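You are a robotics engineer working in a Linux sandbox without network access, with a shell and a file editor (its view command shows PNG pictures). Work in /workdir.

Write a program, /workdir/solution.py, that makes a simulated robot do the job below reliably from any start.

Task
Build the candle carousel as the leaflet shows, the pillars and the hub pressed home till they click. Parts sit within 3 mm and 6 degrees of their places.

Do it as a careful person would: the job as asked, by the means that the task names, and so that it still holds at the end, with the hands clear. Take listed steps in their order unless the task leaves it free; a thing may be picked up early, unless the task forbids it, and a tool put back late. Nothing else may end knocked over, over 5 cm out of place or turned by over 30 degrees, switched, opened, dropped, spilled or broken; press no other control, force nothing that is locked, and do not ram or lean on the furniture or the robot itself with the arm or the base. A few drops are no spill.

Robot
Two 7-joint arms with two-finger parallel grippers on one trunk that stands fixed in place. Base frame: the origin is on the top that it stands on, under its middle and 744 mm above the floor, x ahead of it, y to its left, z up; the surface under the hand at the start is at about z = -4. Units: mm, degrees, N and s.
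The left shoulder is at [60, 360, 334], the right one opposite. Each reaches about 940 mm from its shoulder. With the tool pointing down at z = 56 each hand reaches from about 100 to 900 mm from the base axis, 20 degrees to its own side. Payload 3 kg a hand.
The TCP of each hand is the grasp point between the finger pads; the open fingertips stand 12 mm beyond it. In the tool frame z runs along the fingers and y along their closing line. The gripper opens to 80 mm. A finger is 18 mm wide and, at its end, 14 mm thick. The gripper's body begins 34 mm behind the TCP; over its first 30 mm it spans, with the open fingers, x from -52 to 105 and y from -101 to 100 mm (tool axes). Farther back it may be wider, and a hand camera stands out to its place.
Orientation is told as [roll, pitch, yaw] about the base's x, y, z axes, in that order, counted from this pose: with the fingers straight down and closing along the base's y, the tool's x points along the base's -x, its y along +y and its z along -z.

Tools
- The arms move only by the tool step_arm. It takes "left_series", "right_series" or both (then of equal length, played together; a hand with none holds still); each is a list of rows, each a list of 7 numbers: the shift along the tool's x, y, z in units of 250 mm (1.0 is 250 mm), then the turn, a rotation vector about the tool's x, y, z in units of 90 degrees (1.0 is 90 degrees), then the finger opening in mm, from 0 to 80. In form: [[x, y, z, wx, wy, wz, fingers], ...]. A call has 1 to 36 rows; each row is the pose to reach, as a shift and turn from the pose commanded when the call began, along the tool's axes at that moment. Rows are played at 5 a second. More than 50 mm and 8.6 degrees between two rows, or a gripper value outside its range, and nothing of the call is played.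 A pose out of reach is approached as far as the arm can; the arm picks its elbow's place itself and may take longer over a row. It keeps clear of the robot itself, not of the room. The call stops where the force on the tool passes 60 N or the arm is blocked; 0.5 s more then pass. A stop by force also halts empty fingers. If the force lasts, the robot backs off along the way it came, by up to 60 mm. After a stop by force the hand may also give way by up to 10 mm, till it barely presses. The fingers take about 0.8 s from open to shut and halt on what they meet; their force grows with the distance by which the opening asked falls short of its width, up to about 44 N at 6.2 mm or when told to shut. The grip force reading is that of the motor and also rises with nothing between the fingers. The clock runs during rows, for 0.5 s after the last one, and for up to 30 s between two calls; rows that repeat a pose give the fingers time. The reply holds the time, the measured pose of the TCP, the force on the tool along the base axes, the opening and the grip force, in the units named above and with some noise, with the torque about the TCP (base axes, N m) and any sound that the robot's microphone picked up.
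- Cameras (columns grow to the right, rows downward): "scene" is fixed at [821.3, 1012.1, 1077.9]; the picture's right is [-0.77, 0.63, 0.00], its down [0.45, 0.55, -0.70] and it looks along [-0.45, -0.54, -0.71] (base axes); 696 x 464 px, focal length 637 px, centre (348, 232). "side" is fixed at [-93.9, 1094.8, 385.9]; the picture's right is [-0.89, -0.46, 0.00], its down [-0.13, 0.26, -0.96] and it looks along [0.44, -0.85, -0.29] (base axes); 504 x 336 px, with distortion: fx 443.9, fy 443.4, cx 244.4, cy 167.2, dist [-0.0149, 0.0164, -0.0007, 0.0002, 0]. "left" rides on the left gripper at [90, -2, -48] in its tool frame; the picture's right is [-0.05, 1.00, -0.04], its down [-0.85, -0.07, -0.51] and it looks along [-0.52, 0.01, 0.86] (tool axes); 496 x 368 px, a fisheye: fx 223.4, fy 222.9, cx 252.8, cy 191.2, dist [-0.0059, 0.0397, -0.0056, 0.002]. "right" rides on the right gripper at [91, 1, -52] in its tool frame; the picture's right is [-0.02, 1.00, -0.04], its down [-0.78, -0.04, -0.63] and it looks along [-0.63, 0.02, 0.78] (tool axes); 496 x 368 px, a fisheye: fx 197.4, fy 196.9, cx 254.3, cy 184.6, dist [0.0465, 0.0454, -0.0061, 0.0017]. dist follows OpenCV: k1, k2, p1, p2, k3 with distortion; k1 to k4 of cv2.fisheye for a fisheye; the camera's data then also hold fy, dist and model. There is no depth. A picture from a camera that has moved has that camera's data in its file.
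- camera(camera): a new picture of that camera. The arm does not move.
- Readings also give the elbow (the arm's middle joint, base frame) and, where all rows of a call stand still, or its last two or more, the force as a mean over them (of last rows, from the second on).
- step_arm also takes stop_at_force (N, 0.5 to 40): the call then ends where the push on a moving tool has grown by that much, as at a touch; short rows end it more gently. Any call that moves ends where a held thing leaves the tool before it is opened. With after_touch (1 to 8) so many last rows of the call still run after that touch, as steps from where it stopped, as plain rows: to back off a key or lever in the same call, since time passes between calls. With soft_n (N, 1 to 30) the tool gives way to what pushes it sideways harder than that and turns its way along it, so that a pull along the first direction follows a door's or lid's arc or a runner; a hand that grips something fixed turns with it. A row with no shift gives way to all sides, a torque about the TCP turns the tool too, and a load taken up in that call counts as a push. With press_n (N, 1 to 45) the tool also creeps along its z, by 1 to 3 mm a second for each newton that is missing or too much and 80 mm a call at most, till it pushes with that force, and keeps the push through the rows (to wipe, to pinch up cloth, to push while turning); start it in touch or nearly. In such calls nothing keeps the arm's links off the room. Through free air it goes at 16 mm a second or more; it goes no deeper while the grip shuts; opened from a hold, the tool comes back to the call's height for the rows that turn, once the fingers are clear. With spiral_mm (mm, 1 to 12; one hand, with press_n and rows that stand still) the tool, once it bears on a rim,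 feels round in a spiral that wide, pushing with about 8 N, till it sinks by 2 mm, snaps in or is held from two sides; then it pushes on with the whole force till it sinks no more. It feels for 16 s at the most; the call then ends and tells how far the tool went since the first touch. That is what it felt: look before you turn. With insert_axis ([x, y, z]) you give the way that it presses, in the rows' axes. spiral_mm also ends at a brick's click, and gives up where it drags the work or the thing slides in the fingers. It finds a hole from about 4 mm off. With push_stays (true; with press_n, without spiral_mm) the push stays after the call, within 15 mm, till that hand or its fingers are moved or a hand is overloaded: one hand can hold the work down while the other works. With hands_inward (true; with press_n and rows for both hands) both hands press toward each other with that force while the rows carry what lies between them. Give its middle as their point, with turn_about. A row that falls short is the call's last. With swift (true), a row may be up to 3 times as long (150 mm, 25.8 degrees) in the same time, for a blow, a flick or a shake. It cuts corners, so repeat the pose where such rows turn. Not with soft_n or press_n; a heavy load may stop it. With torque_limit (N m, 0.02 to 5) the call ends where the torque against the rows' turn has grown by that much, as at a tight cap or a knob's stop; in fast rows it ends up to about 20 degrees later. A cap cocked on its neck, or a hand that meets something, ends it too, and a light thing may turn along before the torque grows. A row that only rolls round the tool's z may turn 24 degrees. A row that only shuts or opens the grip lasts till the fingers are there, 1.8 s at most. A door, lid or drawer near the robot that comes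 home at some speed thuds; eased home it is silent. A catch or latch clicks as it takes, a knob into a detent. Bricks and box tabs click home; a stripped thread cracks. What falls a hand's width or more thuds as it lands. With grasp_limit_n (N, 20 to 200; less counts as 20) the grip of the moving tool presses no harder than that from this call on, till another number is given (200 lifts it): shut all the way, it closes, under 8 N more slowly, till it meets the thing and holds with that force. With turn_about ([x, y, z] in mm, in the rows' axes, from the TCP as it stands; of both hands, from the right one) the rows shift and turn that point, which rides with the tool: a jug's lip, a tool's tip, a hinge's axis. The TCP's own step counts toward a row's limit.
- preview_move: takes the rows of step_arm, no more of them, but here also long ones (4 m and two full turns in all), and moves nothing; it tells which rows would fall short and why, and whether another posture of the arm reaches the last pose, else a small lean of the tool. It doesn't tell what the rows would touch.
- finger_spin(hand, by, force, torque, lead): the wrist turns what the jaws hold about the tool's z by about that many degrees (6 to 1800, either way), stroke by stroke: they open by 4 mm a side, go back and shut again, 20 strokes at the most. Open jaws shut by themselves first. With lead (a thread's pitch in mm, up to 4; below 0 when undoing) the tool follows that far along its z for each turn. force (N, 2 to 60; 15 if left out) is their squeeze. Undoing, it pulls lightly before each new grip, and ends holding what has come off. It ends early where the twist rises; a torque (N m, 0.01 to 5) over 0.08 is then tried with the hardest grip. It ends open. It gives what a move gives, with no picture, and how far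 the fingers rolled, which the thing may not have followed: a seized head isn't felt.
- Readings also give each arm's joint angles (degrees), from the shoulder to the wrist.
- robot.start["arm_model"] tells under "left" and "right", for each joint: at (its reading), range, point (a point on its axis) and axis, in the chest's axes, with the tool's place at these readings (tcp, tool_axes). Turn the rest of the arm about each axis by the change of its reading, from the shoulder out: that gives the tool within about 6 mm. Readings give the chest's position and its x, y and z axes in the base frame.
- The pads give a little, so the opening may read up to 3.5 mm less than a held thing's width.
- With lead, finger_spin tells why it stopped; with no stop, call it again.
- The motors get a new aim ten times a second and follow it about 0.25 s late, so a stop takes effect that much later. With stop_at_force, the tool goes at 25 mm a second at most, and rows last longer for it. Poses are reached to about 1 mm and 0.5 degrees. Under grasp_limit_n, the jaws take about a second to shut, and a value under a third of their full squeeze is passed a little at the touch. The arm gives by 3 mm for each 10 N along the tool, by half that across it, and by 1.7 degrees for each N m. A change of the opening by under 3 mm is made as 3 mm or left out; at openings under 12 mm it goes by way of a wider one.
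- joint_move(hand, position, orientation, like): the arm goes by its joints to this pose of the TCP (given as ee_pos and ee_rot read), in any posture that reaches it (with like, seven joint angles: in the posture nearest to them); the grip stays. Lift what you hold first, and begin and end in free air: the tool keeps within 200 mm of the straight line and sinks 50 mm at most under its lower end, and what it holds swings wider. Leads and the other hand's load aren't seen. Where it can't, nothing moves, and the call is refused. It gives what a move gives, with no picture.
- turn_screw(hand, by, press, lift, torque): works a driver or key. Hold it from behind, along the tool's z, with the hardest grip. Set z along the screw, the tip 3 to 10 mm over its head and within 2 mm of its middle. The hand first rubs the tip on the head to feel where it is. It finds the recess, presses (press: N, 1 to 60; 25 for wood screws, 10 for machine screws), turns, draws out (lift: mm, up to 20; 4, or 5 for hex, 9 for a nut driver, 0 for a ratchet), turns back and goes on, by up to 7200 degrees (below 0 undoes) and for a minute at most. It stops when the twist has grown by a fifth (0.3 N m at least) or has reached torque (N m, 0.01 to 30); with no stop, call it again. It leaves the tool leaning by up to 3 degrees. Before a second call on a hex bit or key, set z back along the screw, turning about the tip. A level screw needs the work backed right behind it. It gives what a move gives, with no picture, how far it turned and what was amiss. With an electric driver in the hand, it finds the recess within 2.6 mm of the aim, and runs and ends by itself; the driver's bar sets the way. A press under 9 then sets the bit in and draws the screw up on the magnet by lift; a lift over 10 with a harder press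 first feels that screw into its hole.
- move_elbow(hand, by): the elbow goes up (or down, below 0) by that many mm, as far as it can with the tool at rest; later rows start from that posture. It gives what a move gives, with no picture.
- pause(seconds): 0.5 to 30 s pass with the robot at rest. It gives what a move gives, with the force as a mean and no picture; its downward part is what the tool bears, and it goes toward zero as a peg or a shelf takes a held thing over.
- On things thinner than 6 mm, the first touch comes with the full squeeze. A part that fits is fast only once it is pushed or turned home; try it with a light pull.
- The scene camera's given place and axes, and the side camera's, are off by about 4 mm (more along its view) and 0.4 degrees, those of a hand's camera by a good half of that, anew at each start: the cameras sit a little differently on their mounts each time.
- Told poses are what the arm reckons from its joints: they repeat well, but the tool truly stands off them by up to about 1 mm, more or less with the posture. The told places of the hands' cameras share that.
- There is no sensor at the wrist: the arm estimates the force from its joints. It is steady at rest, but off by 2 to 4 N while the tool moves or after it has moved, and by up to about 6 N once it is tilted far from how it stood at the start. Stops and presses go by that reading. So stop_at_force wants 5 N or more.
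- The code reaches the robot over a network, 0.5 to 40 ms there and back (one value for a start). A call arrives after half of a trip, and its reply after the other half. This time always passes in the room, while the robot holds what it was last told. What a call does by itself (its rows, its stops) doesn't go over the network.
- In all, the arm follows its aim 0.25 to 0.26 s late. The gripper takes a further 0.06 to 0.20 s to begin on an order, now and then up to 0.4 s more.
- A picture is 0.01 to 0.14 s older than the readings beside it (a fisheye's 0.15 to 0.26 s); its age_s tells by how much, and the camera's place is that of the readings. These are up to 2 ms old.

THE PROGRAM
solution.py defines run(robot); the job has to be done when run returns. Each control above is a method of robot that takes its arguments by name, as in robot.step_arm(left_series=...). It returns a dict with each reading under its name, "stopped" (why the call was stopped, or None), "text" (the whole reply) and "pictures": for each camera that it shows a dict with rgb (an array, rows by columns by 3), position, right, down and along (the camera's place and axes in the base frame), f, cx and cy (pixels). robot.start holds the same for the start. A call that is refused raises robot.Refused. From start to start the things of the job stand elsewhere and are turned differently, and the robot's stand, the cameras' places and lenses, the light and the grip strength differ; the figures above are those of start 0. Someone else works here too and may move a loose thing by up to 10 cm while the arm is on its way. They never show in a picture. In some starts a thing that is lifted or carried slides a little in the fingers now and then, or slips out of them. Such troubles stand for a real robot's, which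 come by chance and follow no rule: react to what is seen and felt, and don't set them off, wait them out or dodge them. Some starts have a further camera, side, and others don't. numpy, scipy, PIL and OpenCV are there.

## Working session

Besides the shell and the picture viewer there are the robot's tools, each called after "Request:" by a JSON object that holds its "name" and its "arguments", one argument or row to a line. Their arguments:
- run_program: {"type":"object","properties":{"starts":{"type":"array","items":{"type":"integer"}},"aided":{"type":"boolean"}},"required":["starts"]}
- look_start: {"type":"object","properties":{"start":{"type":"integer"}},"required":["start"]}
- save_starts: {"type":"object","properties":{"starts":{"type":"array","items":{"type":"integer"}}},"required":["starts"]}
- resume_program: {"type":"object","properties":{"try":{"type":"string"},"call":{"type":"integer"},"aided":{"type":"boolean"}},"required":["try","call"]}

Start 0 reads:
clock: 0.0
left_ee_pos: [313.5, 436.0, 314.2]
left_ee_rot: [0.1, 0.1, 0.1]
left_wrist_force: [0.0, 0.0, 0.0]
left_ft_torque: [0.0, 0.0, 0.0]
left_gripper_width: 80.0
left_gripper_force: 0.1
left_joint angles: [4.1, -57.7, -19.4, 165.5, -17.3, 71.6, -0.9]
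left_elbow: [-163.0, 402.9, 569.0]
right_ee_pos: [485.2, 0.3, 323.2]
right_ee_rot: [0.0, 0.0, 0.0]
right_wrist_force: [0.0, 0.0, 0.0]
right_ft_torque: [0.0, 0.0, 0.0]
right_gripper_width: 80.0
right_gripper_force: 0.0
right_joint angles: [35.7, 2.2, 4.7, 117.2, -0.2, 60.6, 40.4]
right_elbow: [132.9, -299.8, 647.2]
chest position: [-0.1, -0.1, 334.1]
chest axes: [[1.0, 0.0, 0.0], [0.0, 1.0, 0.0], [0.0, 0.0, 1.0]]
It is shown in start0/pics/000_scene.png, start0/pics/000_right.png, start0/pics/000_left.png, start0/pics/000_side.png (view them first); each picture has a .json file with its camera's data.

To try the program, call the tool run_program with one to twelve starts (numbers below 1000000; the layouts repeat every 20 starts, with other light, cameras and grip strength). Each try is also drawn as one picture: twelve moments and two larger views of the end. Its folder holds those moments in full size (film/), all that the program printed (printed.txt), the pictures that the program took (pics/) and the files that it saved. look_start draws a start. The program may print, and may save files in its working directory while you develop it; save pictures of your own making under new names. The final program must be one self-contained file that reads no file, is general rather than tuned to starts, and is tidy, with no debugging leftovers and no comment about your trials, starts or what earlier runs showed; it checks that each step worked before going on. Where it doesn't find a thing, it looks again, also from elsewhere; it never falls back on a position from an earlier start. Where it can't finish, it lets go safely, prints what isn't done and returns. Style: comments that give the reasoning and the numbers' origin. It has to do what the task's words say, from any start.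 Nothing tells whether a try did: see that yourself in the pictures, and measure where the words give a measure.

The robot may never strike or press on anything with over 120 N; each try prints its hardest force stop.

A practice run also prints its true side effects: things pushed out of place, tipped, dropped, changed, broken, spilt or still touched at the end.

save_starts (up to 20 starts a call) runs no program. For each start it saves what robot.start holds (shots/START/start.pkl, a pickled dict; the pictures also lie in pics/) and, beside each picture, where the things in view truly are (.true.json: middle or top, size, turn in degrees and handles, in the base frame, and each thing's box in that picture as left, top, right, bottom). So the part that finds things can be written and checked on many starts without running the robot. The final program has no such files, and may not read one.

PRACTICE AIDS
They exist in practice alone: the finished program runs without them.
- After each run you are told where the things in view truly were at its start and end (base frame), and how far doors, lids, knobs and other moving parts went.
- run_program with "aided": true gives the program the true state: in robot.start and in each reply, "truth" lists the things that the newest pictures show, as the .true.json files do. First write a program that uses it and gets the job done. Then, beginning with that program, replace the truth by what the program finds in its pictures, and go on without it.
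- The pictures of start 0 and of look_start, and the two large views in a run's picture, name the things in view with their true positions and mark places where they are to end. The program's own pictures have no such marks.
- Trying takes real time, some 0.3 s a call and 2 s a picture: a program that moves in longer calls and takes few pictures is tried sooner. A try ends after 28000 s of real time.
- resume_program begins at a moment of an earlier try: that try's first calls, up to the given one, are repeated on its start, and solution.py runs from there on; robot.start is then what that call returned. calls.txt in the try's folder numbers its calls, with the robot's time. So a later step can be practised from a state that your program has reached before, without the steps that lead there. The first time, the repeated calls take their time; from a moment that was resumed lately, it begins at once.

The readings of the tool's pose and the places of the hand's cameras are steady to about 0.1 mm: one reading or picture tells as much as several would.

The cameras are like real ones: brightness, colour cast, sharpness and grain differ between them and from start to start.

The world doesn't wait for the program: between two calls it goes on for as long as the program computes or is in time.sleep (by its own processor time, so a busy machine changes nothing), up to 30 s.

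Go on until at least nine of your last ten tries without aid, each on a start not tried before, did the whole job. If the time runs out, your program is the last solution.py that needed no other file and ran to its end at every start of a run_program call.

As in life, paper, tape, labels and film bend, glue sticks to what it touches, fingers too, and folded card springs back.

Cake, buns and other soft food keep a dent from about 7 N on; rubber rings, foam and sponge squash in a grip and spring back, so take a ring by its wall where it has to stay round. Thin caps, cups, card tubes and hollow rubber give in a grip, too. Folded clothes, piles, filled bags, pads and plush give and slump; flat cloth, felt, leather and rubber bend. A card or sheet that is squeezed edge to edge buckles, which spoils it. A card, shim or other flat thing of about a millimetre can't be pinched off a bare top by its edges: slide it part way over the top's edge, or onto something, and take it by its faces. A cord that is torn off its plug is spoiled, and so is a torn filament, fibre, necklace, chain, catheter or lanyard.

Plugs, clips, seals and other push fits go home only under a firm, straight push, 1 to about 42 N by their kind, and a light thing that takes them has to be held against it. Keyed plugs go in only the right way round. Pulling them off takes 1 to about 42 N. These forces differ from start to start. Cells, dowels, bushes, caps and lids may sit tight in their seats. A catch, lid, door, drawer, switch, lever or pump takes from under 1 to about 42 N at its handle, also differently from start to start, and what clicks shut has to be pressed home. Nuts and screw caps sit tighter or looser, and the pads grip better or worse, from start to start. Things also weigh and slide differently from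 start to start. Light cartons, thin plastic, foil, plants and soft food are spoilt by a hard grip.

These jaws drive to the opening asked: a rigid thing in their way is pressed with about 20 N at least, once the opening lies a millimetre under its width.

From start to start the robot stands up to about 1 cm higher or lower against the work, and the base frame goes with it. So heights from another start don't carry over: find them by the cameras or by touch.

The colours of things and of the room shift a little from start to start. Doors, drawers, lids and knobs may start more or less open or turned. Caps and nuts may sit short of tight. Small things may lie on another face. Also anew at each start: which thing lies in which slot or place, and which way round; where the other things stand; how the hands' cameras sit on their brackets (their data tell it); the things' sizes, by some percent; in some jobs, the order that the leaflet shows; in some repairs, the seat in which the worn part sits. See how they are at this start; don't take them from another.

```bash
cd /workdir; ls -laR . | head -50; cat start0/pics/*.json; nproc; free -g; python3 -c "import cv2, numpy, scipy; print(cv2.__version__, numpy.__version__, scipy.__version__)"
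```

```text
.:
total 16
drwxr-xr-x  4 agent agent 4096 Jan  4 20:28 .
drwxr-xr-x 22 root  root  4096 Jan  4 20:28 ..
drwxr-xr-x  2 agent agent 4096 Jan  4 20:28 pics
drwxr-xr-x  3 agent agent 4096 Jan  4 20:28 start0

./pics:
total 8
drwxr-xr-x 2 agent agent 4096 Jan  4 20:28 .
drwxr-xr-x 4 agent agent 4096 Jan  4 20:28 ..

./start0:
total 12
drwxr-xr-x 3 agent agent 4096 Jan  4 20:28 .
drwxr-xr-x 4 agent agent 4096 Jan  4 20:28 ..
drwxr-xr-x 2 agent agent 4096 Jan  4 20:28 pics

./start0/pics:
total 1280
drwxr-xr-x 2 agent agent   4096 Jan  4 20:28 .
drwxr-xr-x 3 agent agent   4096 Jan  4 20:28 ..
-rw-r--r-- 1 agent agent    271 Jan  1  1970 000_left.json
-rw-r--r-- 1 agent agent 279848 Jan  1  1970 000_left.png
-rw-r--r-- 1 agent agent    266 Jan  1  1970 000_right.json
-rw-r--r-- 1 agent agent 276497 Jan  1  1970 000_right.png
-rw-r--r-- 1 agent agent    196 Jan  1  1970 000_scene.json
-rw-r--r-- 1 agent agent 454299 Jan  1  1970 000_scene.png
-rw-r--r-- 1 agent agent    276 Jan  1  1970 000_side.json
-rw-r--r-- 1 agent agent 269678 Jan  1  1970 000_side.png
{"position": [222.3, 432.9, 363.8], "right": [0.0516, 0.9977, 0.0439], "down": [0.8563, -0.0669, 0.5122], "along": [0.5139, 0.0111, -0.8578], "f": 223.4, "cx": 252.8, "cy": 191.2, "fy": 222.9, "dist": [-0.0059, 0.0397, -0.0056, 0.002], "model": "fisheye", "age_s": 0.217}{"position": [395.4, 0.6, 375.7], "right": [0.0172, 0.999, 0.042], "down": [0.778, -0.0398, 0.6271], "along": [0.6281, 0.0218, -0.7778], "f": 197.4, "cx": 254.3, "cy": 184.6, "fy": 196.9, "dist": [0.0465, 0.0454, -0.0061, 0.0017], "model": "fisheye", "age_s": 0.222}{"position": [821.3, 1012.1, 1077.9], "right": [-0.774, 0.6332, 0.0], "down": [0.4499, 0.5499, -0.7037], "along": [-0.4456, -0.5447, -0.7105], "f": 637.4, "cx": 348.0, "cy": 232.0, "age_s":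 0.106}{"position": [-93.9, 1094.8, 385.9], "right": [-0.8897, -0.4565, 0.0], "down": [-0.1314, 0.2561, -0.9577], "along": [0.4372, -0.8521, -0.2878], "f": 443.9, "cx": 244.4, "cy": 167.2, "fy": 443.4, "dist": [-0.0149, 0.0164, -0.0007, 0.0002, 0], "model": "radial", "age_s": 0.129}2
               total        used        free      shared  buff/cache   available
Mem:               3           0           3           0           0           3
Swap:              0           0           0
4.12.0 2.3.5 1.16.1
```

View /workdir/start0/pics/000_scene.png

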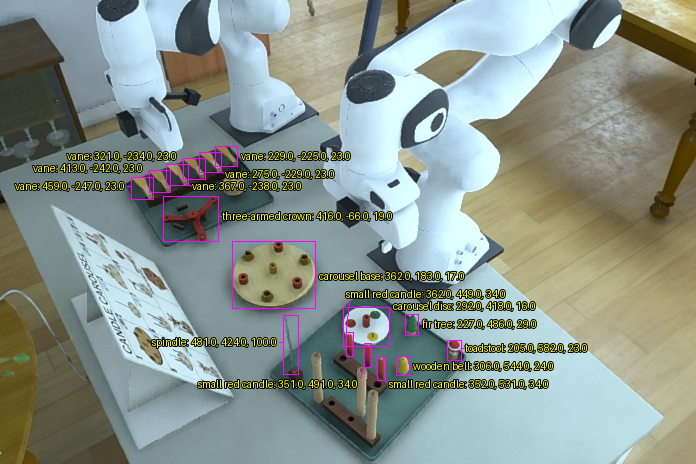

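View /workdir/start0/pics/000_right.png

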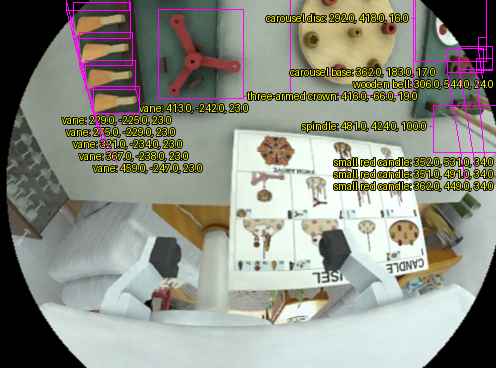

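View /workdir/start0/pics/000_left.png

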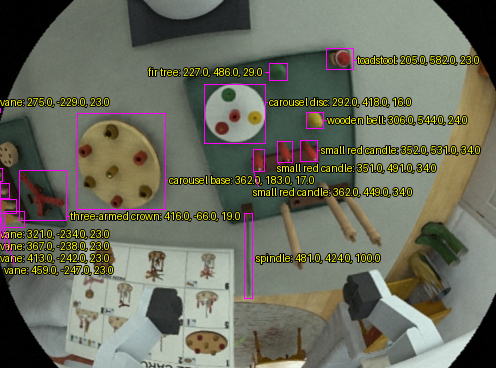

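View /workdir/start0/pics/000_side.png

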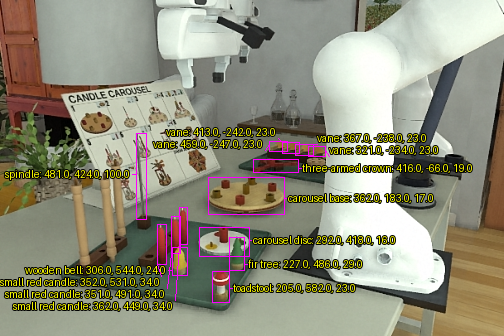

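Request:
{"name": "save_starts", "arguments": {
  "starts": [0,1,2,3,4,5,6,7,8,9,10,11,12,13,14,15,16,17,18,19]
}}

```text
shots/0: start.pkl, pics/000_scene.true.json, pics/000_right.true.json, pics/000_left.true.json, pics/000_side.true.json
shots/1: start.pkl, pics/000_scene.true.json, pics/000_right.true.json, pics/000_left.true.json, pics/000_side.true.json
shots/2: start.pkl, pics/000_scene.true.json, pics/000_right.true.json, pics/000_left.true.json, pics/000_side.true.json
shots/3: start.pkl, pics/000_scene.true.json, pics/000_right.true.json, pics/000_left.true.json, pics/000_side.true.json
shots/4: start.pkl, pics/000_scene.true.json, pics/000_right.true.json, pics/000_left.true.json, pics/000_side.true.json
shots/5: start.pkl, pics/000_scene.true.json, pics/000_right.true.json, pics/000_left.true.json, pics/000_side.true.json
shots/6: start.pkl, pics/000_scene.true.json, pics/000_right.true.json, pics/000_left.true.json, pics/000_side.true.json
shots/7: start.pkl, pics/000_scene.true.json, pics/000_right.true.json, pics/000_left.true.json, pics/000_side.true.json
shots/8: start.pkl, pics/000_scene.true.json, pics/000_right.true.json, pics/000_left.true.json, pics/000_side.true.json
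shots/9: start.pkl, pics/000_scene.true.json, pics/000_right.true.json, pics/000_left.true.json, pics/000_side.true.json
shots/10: start.pkl, pics/000_scene.true.json, pics/000_right.true.json, pics/000_left.true.json, pics/000_side.true.json
shots/11: start.pkl, pics/000_scene.true.json, pics/000_right.true.json, pics/000_left.true.json, pics/000_side.true.json
shots/12: start.pkl, pics/000_scene.true.json, pics/000_right.true.json, pics/000_left.true.json, pics/000_side.true.json
shots/13: start.pkl, pics/000_scene.true.json, pics/000_right.true.json, pics/000_left.true.json, pics/000_side.true.json
shots/14: start.pkl, pics/000_scene.true.json, pics/000_right.true.json, pics/000_left.true.json, pics/000_side.true.json
shots/15: start.pkl, pics/000_scene.true.json, pics/000_right.true.json, pics/000_left.true.json, pics/000_side.true.json
shots/16: start.pkl, pics/000_scene.true.json, pics/000_right.true.json, pics/000_left.true.json, pics/000_side.true.json
shots/17: start.pkl, pics/000_scene.true.json, pics/000_right.true.json, pics/000_left.true.json, pics/000_side.true.json
shots/18: start.pkl, pics/000_scene.true.json, pics/000_right.true.json, pics/000_left.true.json, pics/000_side.true.json
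shots/19: start.pkl, pics/000_scene.true.json, pics/000_right.true.json, pics/000_left.true.json, pics/000_side.true.json
```

```bash
cd /workdir; ls shots/0 shots/0/pics; cat shots/0/pics/000_scene.true.json; echo; python3 -c "
import pickle
s=pickle.load(open('shots/0/start.pkl','rb'))
for k,v in s.items():
    if k=='pictures':
        for c,p in v.items(): print(c,{a:(b if a!='rgb' else b.shape) for a,b in p.items()})
    else: print(k,v)
"
```

```text
shots/0:
pics
start.pkl

shots/0/pics:
000_left.json
000_left.png
000_left.true.json
000_right.json
000_right.png
000_right.true.json
000_scene.json
000_scene.png
000_scene.true.json
000_side.json
000_side.png
000_side.true.json
{"time_s": 0.0, "things": [{"name": "carousel base", "centre": [362.0, 183.0, 17.0], "size": [185.0, 185.0, 43.0], "yaw": -105.0, "tilt": 0, "foot_top_z": [-4.0, 39.0], "box": [232, 241, 315, 308]}, {"name": "spindle", "centre": [481.0, 424.0, 100.0], "size": [13.0, 13.0, 199.0], "yaw": -81.0, "tilt": 3, "foot_top_z": [0.0, 200.0], "box": [283, 315, 298, 374]}, {"name": "carousel disc", "centre": [292.0, 418.0, 16.0], "size": [96.0, 96.0, 31.0], "yaw": -76.0, "tilt": 0, "foot_top_z": [1.0, 32.0], "box": [343, 307, 389, 346]}, {"name": "fir tree", "centre": [227.0, 486.0, 29.0], "size": [25.0, 25.0, 57.0], "yaw": -48.0, "tilt": 0, "foot_top_z": [1.0, 58.0], "box": [405, 314, 418, 335]}, {"name": "toadstool", "centre": [205.0, 582.0, 23.0], "size": [26.0, 26.0, 44.0], "yaw": 109.0, "tilt": 0, "foot_top_z": [1.0, 45.0], "box": [447, 340, 461, 360]}, {"name": "wooden bell", "centre": [306.0, 544.0, 24.0], "size": [26.0, 26.0, 46.0], "yaw": 148.0, "tilt": 0, "foot_top_z": [1.0, 47.0], "box": [396, 356, 409, 375]}, {"name": "three-armed crown", "centre": [416.0, -66.0, 19.0], "size": [124.0, 140.0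, 19.0], "yaw": 76.0, "tilt": 7, "foot_top_z": [0.0, 37.0], "box": [163, 196, 218, 241]}, {"name": "vane", "centre": [229.0, -225.0, 23.0], "size": [92.0, 32.0, 33.0], "yaw": -95.0, "tilt": 2, "foot_top_z": [6.0, 41.0], "box": [215, 146, 237, 166]}, {"name": "vane", "centre": [275.0, -229.0, 23.0], "size": [92.0, 32.0, 33.0], "yaw": -95.0, "tilt": 2, "foot_top_z": [6.0, 41.0], "box": [199, 152, 221, 172]}, {"name": "vane", "centre": [321.0, -234.0, 23.0], "size": [92.0, 32.0, 33.0], "yaw": -95.0, "tilt": 2, "foot_top_z": [6.0, 41.0], "box": [183, 158, 205, 179]}, {"name": "vane", "centre": [367.0, -238.0, 23.0], "size": [92.0, 32.0, 33.0], "yaw": -95.0, "tilt": 2, "foot_top_z": [6.0, 41.0], "box": [166, 164, 188, 185]}, {"name": "vane", "centre": [413.0, -242.0, 23.0], "size": [92.0, 32.0, 33.0], "yaw": -95.0, "tilt": 2, "foot_top_z": [6.0, 41.0], "box": [149, 170, 170, 192]}, {"name": "vane", "centre": [459.0, -247.0, 23.0], "size": [92.0, 32.0, 33.0], "yaw": -95.0, "tilt": 2, "foot_top_z": [6.0, 41.0], "box": [131, 177, 153, 199]}, {"name": "small red candle", "centre": [352.0, 531.0, 34.0], "size": [13.0, 13.0, 67.0], "yaw": -41.0, "tilt": 0, "foot_top_z": [1.0, 68.0], "box": [377, 357, 385, 380]}, {"name": "small red candle", "centre": [351.0, 491.0, 34.0], "size": [13.0, 13.0, 67.0], "yaw": -1.0, "tilt": 0, "foot_top_z": [1.0, 68.0], "box": [364, 343, 371, 367]}, {"name": "small red candle", "centre": [362.0, 449.0, 34.0], "size": [13.0, 13.0, 67.0], "yaw": 20.0, "tilt": 0, "foot_top_z": [1.0, 68.0], "box": [346, 332, 353, 356]}]}
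stopped None
text clock: 0.0
left_ee_pos: [313.5, 436.0, 314.2]
left_ee_rot: [0.1, 0.1, 0.1]
left_wrist_force: [0.0, 0.0, 0.0]
left_ft_torque: [0.0, 0.0, 0.0]
left_gripper_width: 80.0
left_gripper_force: 0.1
left_joint angles: [4.1, -57.7, -19.4, 165.5, -17.3, 71.6, -0.9]
left_elbow: [-163.0, 402.9, 569.0]
right_ee_pos: [485.2, 0.3, 323.2]
right_ee_rot: [0.0, 0.0, 0.0]
right_wrist_force: [0.0, 0.0, 0.0]
right_ft_torque: [0.0, 0.0, 0.0]
right_gripper_width: 80.0
right_gripper_force: 0.0
right_joint angles: [35.7, 2.2, 4.7, 117.2, -0.2, 60.6, 40.4]
right_elbow: [132.9, -299.8, 647.2]
chest position: [-0.1, -0.1, 334.1]
chest axes: [[1.0, 0.0, 0.0], [0.0, 1.0, 0.0], [0.0, 0.0, 1.0]]
clock 0.0
left_ee_pos [313.5, 436.0, 314.2]
left_ee_rot [0.1, 0.1, 0.1]
left_wrist_force [0.0, 0.0, 0.0]
left_ft_torque [0.0, 0.0, 0.0]
left_gripper_width 80.0
left_gripper_force 0.1
left_joint angles [4.1, -57.7, -19.4, 165.5, -17.3, 71.6, -0.9]
left_elbow [-163.0, 402.9, 569.0]
right_ee_pos [485.2, 0.3, 323.2]
right_ee_rot [0.0, 0.0, 0.0]
right_wrist_force [0.0, 0.0, 0.0]
right_ft_torque [0.0, 0.0, 0.0]
right_gripper_width 80.0
right_gripper_force 0.0
right_joint angles [35.7, 2.2, 4.7, 117.2, -0.2, 60.6, 40.4]
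right_elbow [132.9, -299.8, 647.2]
chest position [-0.1, -0.1, 334.1]
chest axes [[1.0, 0.0, 0.0], [0.0, 1.0, 0.0], [0.0, 0.0, 1.0]]
scene {'position': array([ 821.3, 1012.1, 1077.9]), 'right': array([-0.774 ,  0.6332,  0.    ]), 'down': array([ 0.4499,  0.5499, -0.7037]), 'along': array([-0.4456, -0.5447, -0.7105]), 'f': 637.4, 'cx': 348.0, 'cy': 232.0, 'age_s': 0.106, 'rgb': (464, 696, 3)}
right {'position': array([395.4,   0.6, 375.7]), 'right': array([0.0172, 0.999 , 0.042 ]), 'down': array([ 0.778 , -0.0398,  0.6271]), 'along': array([ 0.6281,  0.0218, -0.7778]), 'f': 197.4, 'cx': 254.3, 'cy': 184.6, 'fy': 196.9, 'dist': array([ 0.0465,  0.0454, -0.0061,  0.0017]), 'model': 'fisheye', 'age_s': 0.222, 'rgb': (368, 496, 3)}
left {'position': array([222.3, 432.9, 363.8]), 'right': array([0.0516, 0.9977, 0.0439]), 'down': array([ 0.8563, -0.0669,  0.5122]), 'along': array([ 0.5139,  0.0111, -0.8578]), 'f': 223.4, 'cx': 252.8, 'cy': 191.2, 'fy': 222.9, 'dist': array([-0.0059,  0.0397, -0.0056,  0.002 ]), 'model': 'fisheye', 'age_s': 0.217, 'rgb': (368, 496, 3)}
side {'position': array([ -93.9, 1094.8,  385.9]), 'right': array([-0.8897, -0.4565,  0.    ]), 'down': array([-0.1314,  0.2561, -0.9577]), 'along': array([ 0.4372, -0.8521, -0.2878]), 'f': 443.9, 'cx': 244.4, 'cy': 167.2, 'fy': 443.4, 'dist': array([-0.0149,  0.0164, -0.0007,  0.0002,  0.    ]), 'model': 'radial', 'age_s': 0.129, 'rgb': (336, 504, 3)}
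arm_model {'left': {'at': [4.06, -57.71, -19.38, 165.47, -17.26, 71.57, -0.88], 'range': [[-164.0, 164.0], [-99.0, 99.0], [-164.0, 164.0], [6.0, 174.0], [-164.0, 164.0], [-33.0, 179.0], [-209.0, 119.0]], 'point': [[60.0, 360.0, 0.0], [60.0, 360.0, 0.0], [-206.5, 378.9, 168.8], [-163.1, 403.3, 234.6], [225.6, 434.3, 187.6], [225.6, 434.3, 187.6], [313.5, 435.9, 80.5]], 'axis': [[0.0, 0.0, -1.0], [0.0708, 0.9975, 0.0], [0.8432, -0.0598, -0.5342], [-0.1101, 0.9535, -0.2805], [-0.9483, -0.0162, 0.3171], [-0.0167, 0.9999, 0.001], [0.001, -0.001, 1.0]], 'slides': [False, False, False, False, False, False, False], 'tcp': [313.4, 436.0, -19.5], 'tool_axes': [[-1.0, -0.0014, 0.001], [-0.0014, 1.0, 0.001], [-0.001, 0.001, -1.0]]}, 'right': {'at': [35.66, 2.16, 4.69, 117.21, -0.22, 60.64, 40.41], 'range': [[-164.0, 164.0], [-99.0, 99.0], [-164.0, 164.0], [6.0, 174.0], [-164.0, 164.0], [-33.0, 179.0], [-209.0, 119.0]], 'point': [[60.0, -360.0, 0.0], [60.0, -360.0, 0.0], [69.7, -353.0, 315.8], [132.5, -299.7, 312.7], [418.2, -56.5, 196.3], [418.2, -56.5, 196.3], [485.1, 0.5, 89.3]], 'axis': [[0.0, 0.0, 1.0], [-0.583, 0.8125, 0.0], [0.0307, 0.022, 0.9993], [-0.6474, 0.7621, 0.0031], [0.6632, 0.5654, -0.4904], [-0.6488, 0.7609, -0.0002], [0.0, -0.0003, -1.0]], 'slides': [False, False, False, False, False, False, False], 'tcp': [485.1, 0.5, -10.7], 'tool_axes': [[-1.0, -0.0007, 0.0], [-0.0007, 1.0, -0.0003], [0.0, -0.0003, -1.0]]}}
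```

```bash
cd /workdir; mkdir -p v; python3 -c "
from PIL import Image
import numpy as np
ims=[Image.open(f'shots/{i}/pics/000_scene.png') for i in range(20)]
print([i.size for i in ims])
for k in range(4):
    W=Image.new('RGB',(696*3,464*2))
    for j in range(6):
        n=k*6+j
        if n<20: W.paste(ims[n],((j%3)*696,(j//3)*464))
    W.save(f'v/scenes{k}.png')
im=Image.open('shots/0/pics/000_right.png').crop((210,110,450,310)).rotate(180).resize((1200,1000),Image.LANCZOS);im.save('v/leaf.png')
"
python3 -c "
import json,glob
for i in range(20):
    names={}
    for f in glob.glob(f'shots/{i}/pics/*.true.json'):
        for t in json.load(open(f))['things']:
            names[(t['name'],tuple(t['centre']))]=t
    print('==',i)
    for k,t in sorted(names.items()):
        if i<3 or t['name'] not in('vane',): print('  ',{a:b for a,b in t.items() if a!='box'}.values())
" | sed 's/dict_values//' | head -120
```

```text
[(696, 464), (696, 464), (696, 464), (696, 464), (696, 464), (696, 464), (696, 464), (696, 464), (696, 464), (696, 464), (696, 464), (696, 464), (696, 464), (696, 464), (696, 464), (696, 464), (696, 464), (696, 464), (696, 464), (696, 464)]
== 0
   (['carousel base', [362.0, 183.0, 17.0], [185.0, 185.0, 43.0], -105.0, 0, [-4.0, 39.0]])
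   (['carousel disc', [292.0, 418.0, 16.0], [96.0, 96.0, 31.0], -76.0, 0, [1.0, 32.0]])
   (['fir tree', [227.0, 486.0, 29.0], [25.0, 25.0, 57.0], -48.0, 0, [1.0, 58.0]])
   (['small red candle', [351.0, 491.0, 34.0], [13.0, 13.0, 67.0], -1.0, 0, [1.0, 68.0]])
   (['small red candle', [352.0, 531.0, 34.0], [13.0, 13.0, 67.0], -41.0, 0, [1.0, 68.0]])
   (['small red candle', [362.0, 449.0, 34.0], [13.0, 13.0, 67.0], 20.0, 0, [1.0, 68.0]])
   (['spindle', [481.0, 424.0, 100.0], [13.0, 13.0, 199.0], -81.0, 3, [0.0, 200.0]])
   (['three-armed crown', [416.0, -66.0, 19.0], [124.0, 140.0, 19.0], 76.0, 7, [0.0, 37.0]])
   (['toadstool', [205.0, 582.0, 23.0], [26.0, 26.0, 44.0], 109.0, 0, [1.0, 45.0]])
   (['vane', [229.0, -225.0, 23.0], [92.0, 32.0, 33.0], -95.0, 2, [6.0, 41.0]])
   (['vane', [275.0, -229.0, 23.0], [92.0, 32.0, 33.0], -95.0, 2, [6.0, 41.0]])
   (['vane', [321.0, -234.0, 23.0], [92.0, 32.0, 33.0], -95.0, 2, [6.0, 41.0]])
   (['vane', [367.0, -238.0, 23.0], [92.0, 32.0, 33.0], -95.0, 2, [6.0, 41.0]])
   (['vane', [413.0, -242.0, 23.0], [92.0, 32.0, 33.0], -95.0, 2, [6.0, 41.0]])
   (['vane', [459.0, -247.0, 23.0], [92.0, 32.0, 33.0], -95.0, 2, [6.0, 41.0]])
   (['wooden bell', [306.0, 544.0, 24.0], [26.0, 26.0, 46.0], 148.0, 0, [1.0, 47.0]])
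== 1
   (['carousel base', [349.0, 31.0, 19.0], [190.0, 190.0, 44.0], -66.0, 0, [-3.0, 41.0]])
   (['carousel disc', [264.0, 338.0, 18.0], [99.0, 99.0, 32.0], 39.0, 0, [2.0, 34.0]])
   (['fir tree', [228.0, 449.0, 31.0], [26.0, 26.0, 59.0], 107.0, 0, [2.0, 61.0]])
   (['small red candle', [349.0, 406.0, 36.0], [13.0, 13.0, 69.0], -52.0, 0, [2.0, 71.0]])
   (['small red candle', [357.0, 325.0, 36.0], [13.0, 13.0, 69.0], 5.0, 0, [2.0, 71.0]])
   (['small red candle', [380.0, 440.0, 36.0], [13.0, 13.0, 69.0], -97.0, 0, [2.0, 71.0]])
   (['spindle', [457.0, 291.0, 104.0], [13.0, 13.0, 204.0], -97.0, 3, [1.0, 206.0]])
   (['three-armed crown', [386.0, -227.0, 23.0], [127.0, 144.0, 20.0], -99.0, 0, [13.0, 33.0]])
   (['toadstool', [274.0, 480.0, 24.0], [27.0, 27.0, 46.0], 171.0, 0, [2.0, 47.0]])
   (['vane', [189.0, -323.0, 25.0], [94.0, 33.0, 33.0], -99.0, 2, [7.0, 43.0]])
   (['vane', [236.0, -330.0, 25.0], [94.0, 33.0, 33.0], -99.0, 2, [7.0, 43.0]])
   (['vane', [283.0, -337.0, 25.0], [94.0, 33.0, 33.0], -99.0, 2, [7.0, 43.0]])
   (['vane', [330.0, -344.0, 25.0], [94.0, 33.0, 33.0], -99.0, 2, [7.0, 43.0]])
   (['vane', [377.0, -351.0, 25.0], [94.0, 33.0, 33.0], -99.0, 2, [7.0, 43.0]])
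   (['vane', [424.0, -359.0, 25.0], [94.0, 33.0, 33.0], -99.0, 2, [7.0, 43.0]])
   (['wooden bell', [250.0, 515.0, 25.0], [27.0, 27.0, 48.0], -97.0, 0, [2.0, 49.0]])
== 2
   (['carousel base', [368.0, 30.0, 20.0], [191.0, 191.0, 44.0], -81.0, 0, [-2.0, 42.0]])
   (['carousel disc', [292.0, 244.0, 19.0], [99.0, 99.0, 32.0], -8.0, 0, [3.0, 36.0]])
   (['fir tree', [250.0, 397.0, 33.0], [26.0, 26.0, 59.0], -27.0, 0, [3.0, 62.0]])
   (['small red candle', [361.0, 337.0, 38.0], [13.0, 13.0, 70.0], 164.0, 0, [3.0, 73.0]])
   (['small red candle', [384.0, 371.0, 38.0], [13.0, 13.0, 70.0], -171.0, 0, [3.0, 73.0]])
   (['small red candle', [388.0, 279.0, 38.0], [13.0, 13.0, 70.0], 102.0, 0, [3.0, 73.0]])
   (['spindle', [478.0, 236.0, 106.0], [13.0, 13.0, 205.0], -87.0, 2, [3.0, 208.0]])
   (['three-armed crown', [471.0, -229.0, 25.0], [128.0, 144.0, 20.0], -90.0, 0, [15.0, 35.0]])
   (['toadstool', [241.0, 318.0, 26.0], [27.0, 27.0, 46.0], 119.0, 0, [3.0, 49.0]])
   (['vane', [290.0, -355.0, 27.0], [94.0, 33.0, 34.0], -90.0, 2, [9.0, 45.0]])
   (['vane', [338.0, -355.0, 27.0], [94.0, 33.0, 34.0], -90.0, 2, [8.0, 45.0]])
   (['vane', [386.0, -354.0, 27.0], [94.0, 33.0, 34.0], -90.0, 2, [8.0, 45.0]])
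   (['vane', [433.0, -354.0, 27.0], [94.0, 33.0, 34.0], -90.0, 2, [8.0, 45.0]])
   (['vane', [481.0, -354.0, 27.0], [94.0, 33.0, 34.0], -90.0, 2, [8.0, 45.0]])
   (['vane', [529.0, -353.0, 27.0], [94.0, 33.0, 34.0], -90.0, 2, [8.0, 45.0]])
   (['wooden bell', [299.0, 367.0, 27.0], [27.0, 27.0, 48.0], 170.0, 0, [3.0, 51.0]])
== 3
   (['carousel base', [327.0, 5.0, 16.0], [187.0, 187.0, 43.0], -105.0, 0, [-6.0, 37.0]])
   (['carousel disc', [288.0, 190.0, 15.0], [97.0, 97.0, 32.0], 21.0, 0, [-1.0, 31.0]])
   (['fir tree', [264.0, 276.0, 28.0], [25.0, 25.0, 58.0], 85.0, 0, [-1.0, 57.0]])
   (['small red candle', [381.0, 325.0, 33.0], [13.0, 13.0, 68.0], -85.0, 0, [-1.0, 67.0]])
   (['small red candle', [385.0, 280.0, 33.0], [13.0, 13.0, 68.0], 59.0, 0, [-1.0, 67.0]])
   (['small red candle', [389.0, 236.0, 33.0], [13.0, 13.0, 68.0], 96.0, 0, [-1.0, 67.0]])
   (['spindle', [485.0, 197.0, 99.0], [13.0, 13.0, 201.0], -85.0, 3, [-1.0, 200.0]])
   (['three-armed crown', [436.0, -254.0, 20.0], [125.0, 141.0, 20.0], -15.0, 6, [0.0, 40.0]])
   (['toadstool', [217.0, 386.0, 21.0], [26.0, 26.0, 45.0], 19.0, 0, [-1.0, 44.0]])
   (['wooden bell', [308.0, 334.0, 22.0], [26.0, 26.0, 47.0], -125.0, 0, [-1.0, 46.0]])
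== 4
   (['carousel base', [349.0, -104.0, 18.0], [186.0, 186.0, 43.0], -54.0, 0, [-3.0, 40.0]])
   (['carousel disc', [329.0, 153.0, 18.0], [97.0, 97.0, 32.0], -173.0, 0, [2.0, 33.0]])
   (['fir tree', [362.0, 276.0, 31.0], [25.0, 25.0, 58.0], 59.0, 0, [2.0, 60.0]])
   (['small red candle', [425.0, 215.0, 36.0], [13.0, 13.0, 68.0], 123.0, 0, [2.0, 70.0]])
   (['small red candle', [437.0, 147.0, 36.0], [13.0, 13.0, 68.0], 17.0, 0, [2.0, 70.0]])
   (['small red candle', [448.0, 241.0, 36.0], [13.0, 13.0, 68.0], 105.0, 0, [2.0, 70.0]])
   (['spindle', [510.0, 120.0, 102.0], [13.0, 13.0, 200.0], -94.0, 2, [2.0, 202.0]])
   (['three-armed crown', [437.0, -325.0, 19.0], [125.0, 141.0, 20.0], 143.0, 0, [9.0, 29.0]])
   (['toadstool', [314.0, 224.0, 24.0], [26.0, 26.0, 45.0], -159.0, 0, [2.0, 46.0]])
   (['wooden bell', [303.0, 300.0, 25.0], [26.0, 26.0, 47.0], 143.0, 0, [2.0, 48.0]])
== 5
   (['carousel base', [355.0, -36.0, 16.0], [189.0, 189.0, 43.0], -109.0, 0, [-5.0, 38.0]])
   (['carousel disc', [282.0, 203.0, 15.0], [98.0, 98.0, 32.0], 4.0, 0, [-1.0, 31.0]])
   (['fir tree', [327.0, 305.0, 28.0], [25.0, 25.0, 58.0], 1.0, 0, [-1.0, 58.0]])
   (['small red candle', [374.0, 177.0, 34.0], [13.0, 13.0, 69.0], 5.0, 0, [-1.0, 68.0]])
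   (['small red candle', [390.0, 249.0, 34.0], [13.0, 13.0, 69.0], 83.0, 0, [-1.0, 68.0]])
   (['small red candle', [395.0, 294.0, 34.0], [13.0, 13.0, 69.0], 71.0, 0, [-1.0, 68.0]])
   (['spindle', [470.0, 148.0, 101.0], [13.0, 13.0, 203.0], -96.0, 2, [-1.0, 202.0]])
   (['three-armed crown', [403.0, -296.0, 20.0], [126.0, 143.0, 20.0], -96.0, 0, [11.0, 30.0]])
   (['toadstool', [251.0, 288.0, 22.0], [26.0, 26.0, 45.0], -153.0, 0, [-1.0, 45.0]])
   (['wooden bell', [244.0, 371.0, 23.0], [26.0, 26.0, 47.0], -140.0, 0, [-1.0, 46.0]])
== 6
   (['carousel base', [302.0, 40.0, 18.0], [192.0, 192.0, 44.0], -74.0, 0, [-4.0, 40.0]])
   (['carousel disc', [261.0, 242.0, 17.0], [100.0, 100.0, 33.0], 22.0, 0, [1.0, 34.0]])
   (['fir tree', [307.0, 369.0, 31.0], [26.0, 26.0, 60.0], -127.0, 0, [1.0, 60.0]])
   (['small red candle', [346.0, 367.0, 36.0], [13.0, 13.0, 70.0], -148.0, 0, [1.0, 71.0]])
   (['small red candle', [372.0, 268.0, 36.0], [13.0, 13.0, 70.0], 19.0, 0, [1.0, 71.0]])
   (['small red candle', [372.0, 314.0, 36.0], [13.0, 13.0, 70.0], -140.0, 0, [1.0, 71.0]])
   (['spindle', [466.0, 223.0, 104.0], [13.0, 13.0, 207.0], -90.0, 2, [1.0, 208.0]])
   (['three-armed crown', [354.0, -256.0, 22.0], [129.0, 145.0, 20.0], -67.0, 2, [8.0, 36.0]])
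   (['toadstool', [247.0, 323.0, 24.0], [27.0, 27.0, 46.0], -1.0, 0, [1.0, 47.0]])
   (['wooden bell', [223.0, 421.0, 25.0], [27.0, 27.0, 48.0], 6.0, 0, [1.0, 49.0]])
== 7
   (['carousel base', [397.0, -70.0, 21.0], [189.0, 189.0, 43.0], -80.0, 0, [-1.0, 42.0]])
   (['carousel disc', [225.0, 180.0, 20.0], [98.0, 98.0, 32.0], -114.0, 0, [4.0, 36.0]])
   (['fir tree', [287.0, 284.0, 33.0], [25.0, 25.0, 59.0], 80.0, 0, [4.0, 62.0]])
   (['small red candle', [336.0, 186.0, 38.0], [13.0, 13.0, 69.0], 95.0, 0, [4.0, 73.0]])
   (['small red candle', [345.0, 230.0, 38.0], [13.0, 13.0, 69.0], -170.0, 0, [4.0, 73.0]])
   (['small red candle', [353.0, 275.0, 38.0], [13.0, 13.0, 69.0], 106.0, 0, [4.0, 73.0]])
   (['spindle', [419.0, 125.0, 105.0], [13.0, 13.0, 203.0], -101.0, 2, [3.0, 207.0]])
   (['three-armed crown', [398.0, -365.0, 25.0], [126.0, 143.0, 20.0], 114.0, 0, [15.0, 35.0]])
   (['toadstool', [203.0, 252.0, 26.0], [26.0, 26.0, 45.0], -99.0, 0, [4.0, 49.0]])
   (['wooden bell', [236.0, 333.0, 27.0], [26.0, 26.0, 47.0], 6.0, 0, [4.0, 51.0]])
== 8
   (['carousel base', [394.0, -54.0, 16.0], [198.0, 198.0, 45.0], -122.0, 0, [-6.0, 39.0]])
   (['carousel disc', [278.0, 226.0, 15.0], [103.0, 103.0, 34.0], -3.0, 0, [-1.0, 32.0]])
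   (['fir tree', [278.0, 390.0, 29.0], [27.0, 27.0, 61.0], -32.0, 0, [-1.0, 60.0]])
   (['small red candle', [361.0, 364.0, 35.0], [14.0, 14.0, 72.0], 73.0, 0, [-1.0, 71.0]])
   (['small red candle', [362.0, 306.0, 35.0], [14.0, 14.0, 72.0], -15.0, 0, [-1.0, 71.0]])
   (['small red candle', [383.0, 260.0, 35.0], [14.0, 14.0, 72.0], 161.0, 0, [-1.0, 71.0]])
   (['spindle', [473.0, 208.0, 105.0], [14.0, 14.0, 213.0], -91.0, 2, [-2.0, 212.0]])
   (['three-armed crown', [423.0, -290.0, 20.0], [132.0, 149.0, 21.0], 86.0, 2, [7.0, 33.0]])
   (['toadstool', [248.0, 428.0, 22.0], [28.0, 28.0, 47.0], -21.0, 0, [-1.0, 46.0]])
   (['wooden bell', [220.0, 338.0, 23.0], [28.0, 28.0, 49.0], -2.0, 0, [-1.0, 48.0]])
== 9
   (['carousel base', [339.0, -43.0, 13.0], [185.0, 185.0, 43.0], -60.0, 0, [-9.0, 34.0]])
   (['carousel disc', [284.0, 208.0, 12.0], [96.0, 96.0, 31.0], -82.0, 0, [-4.0, 27.0]])
```

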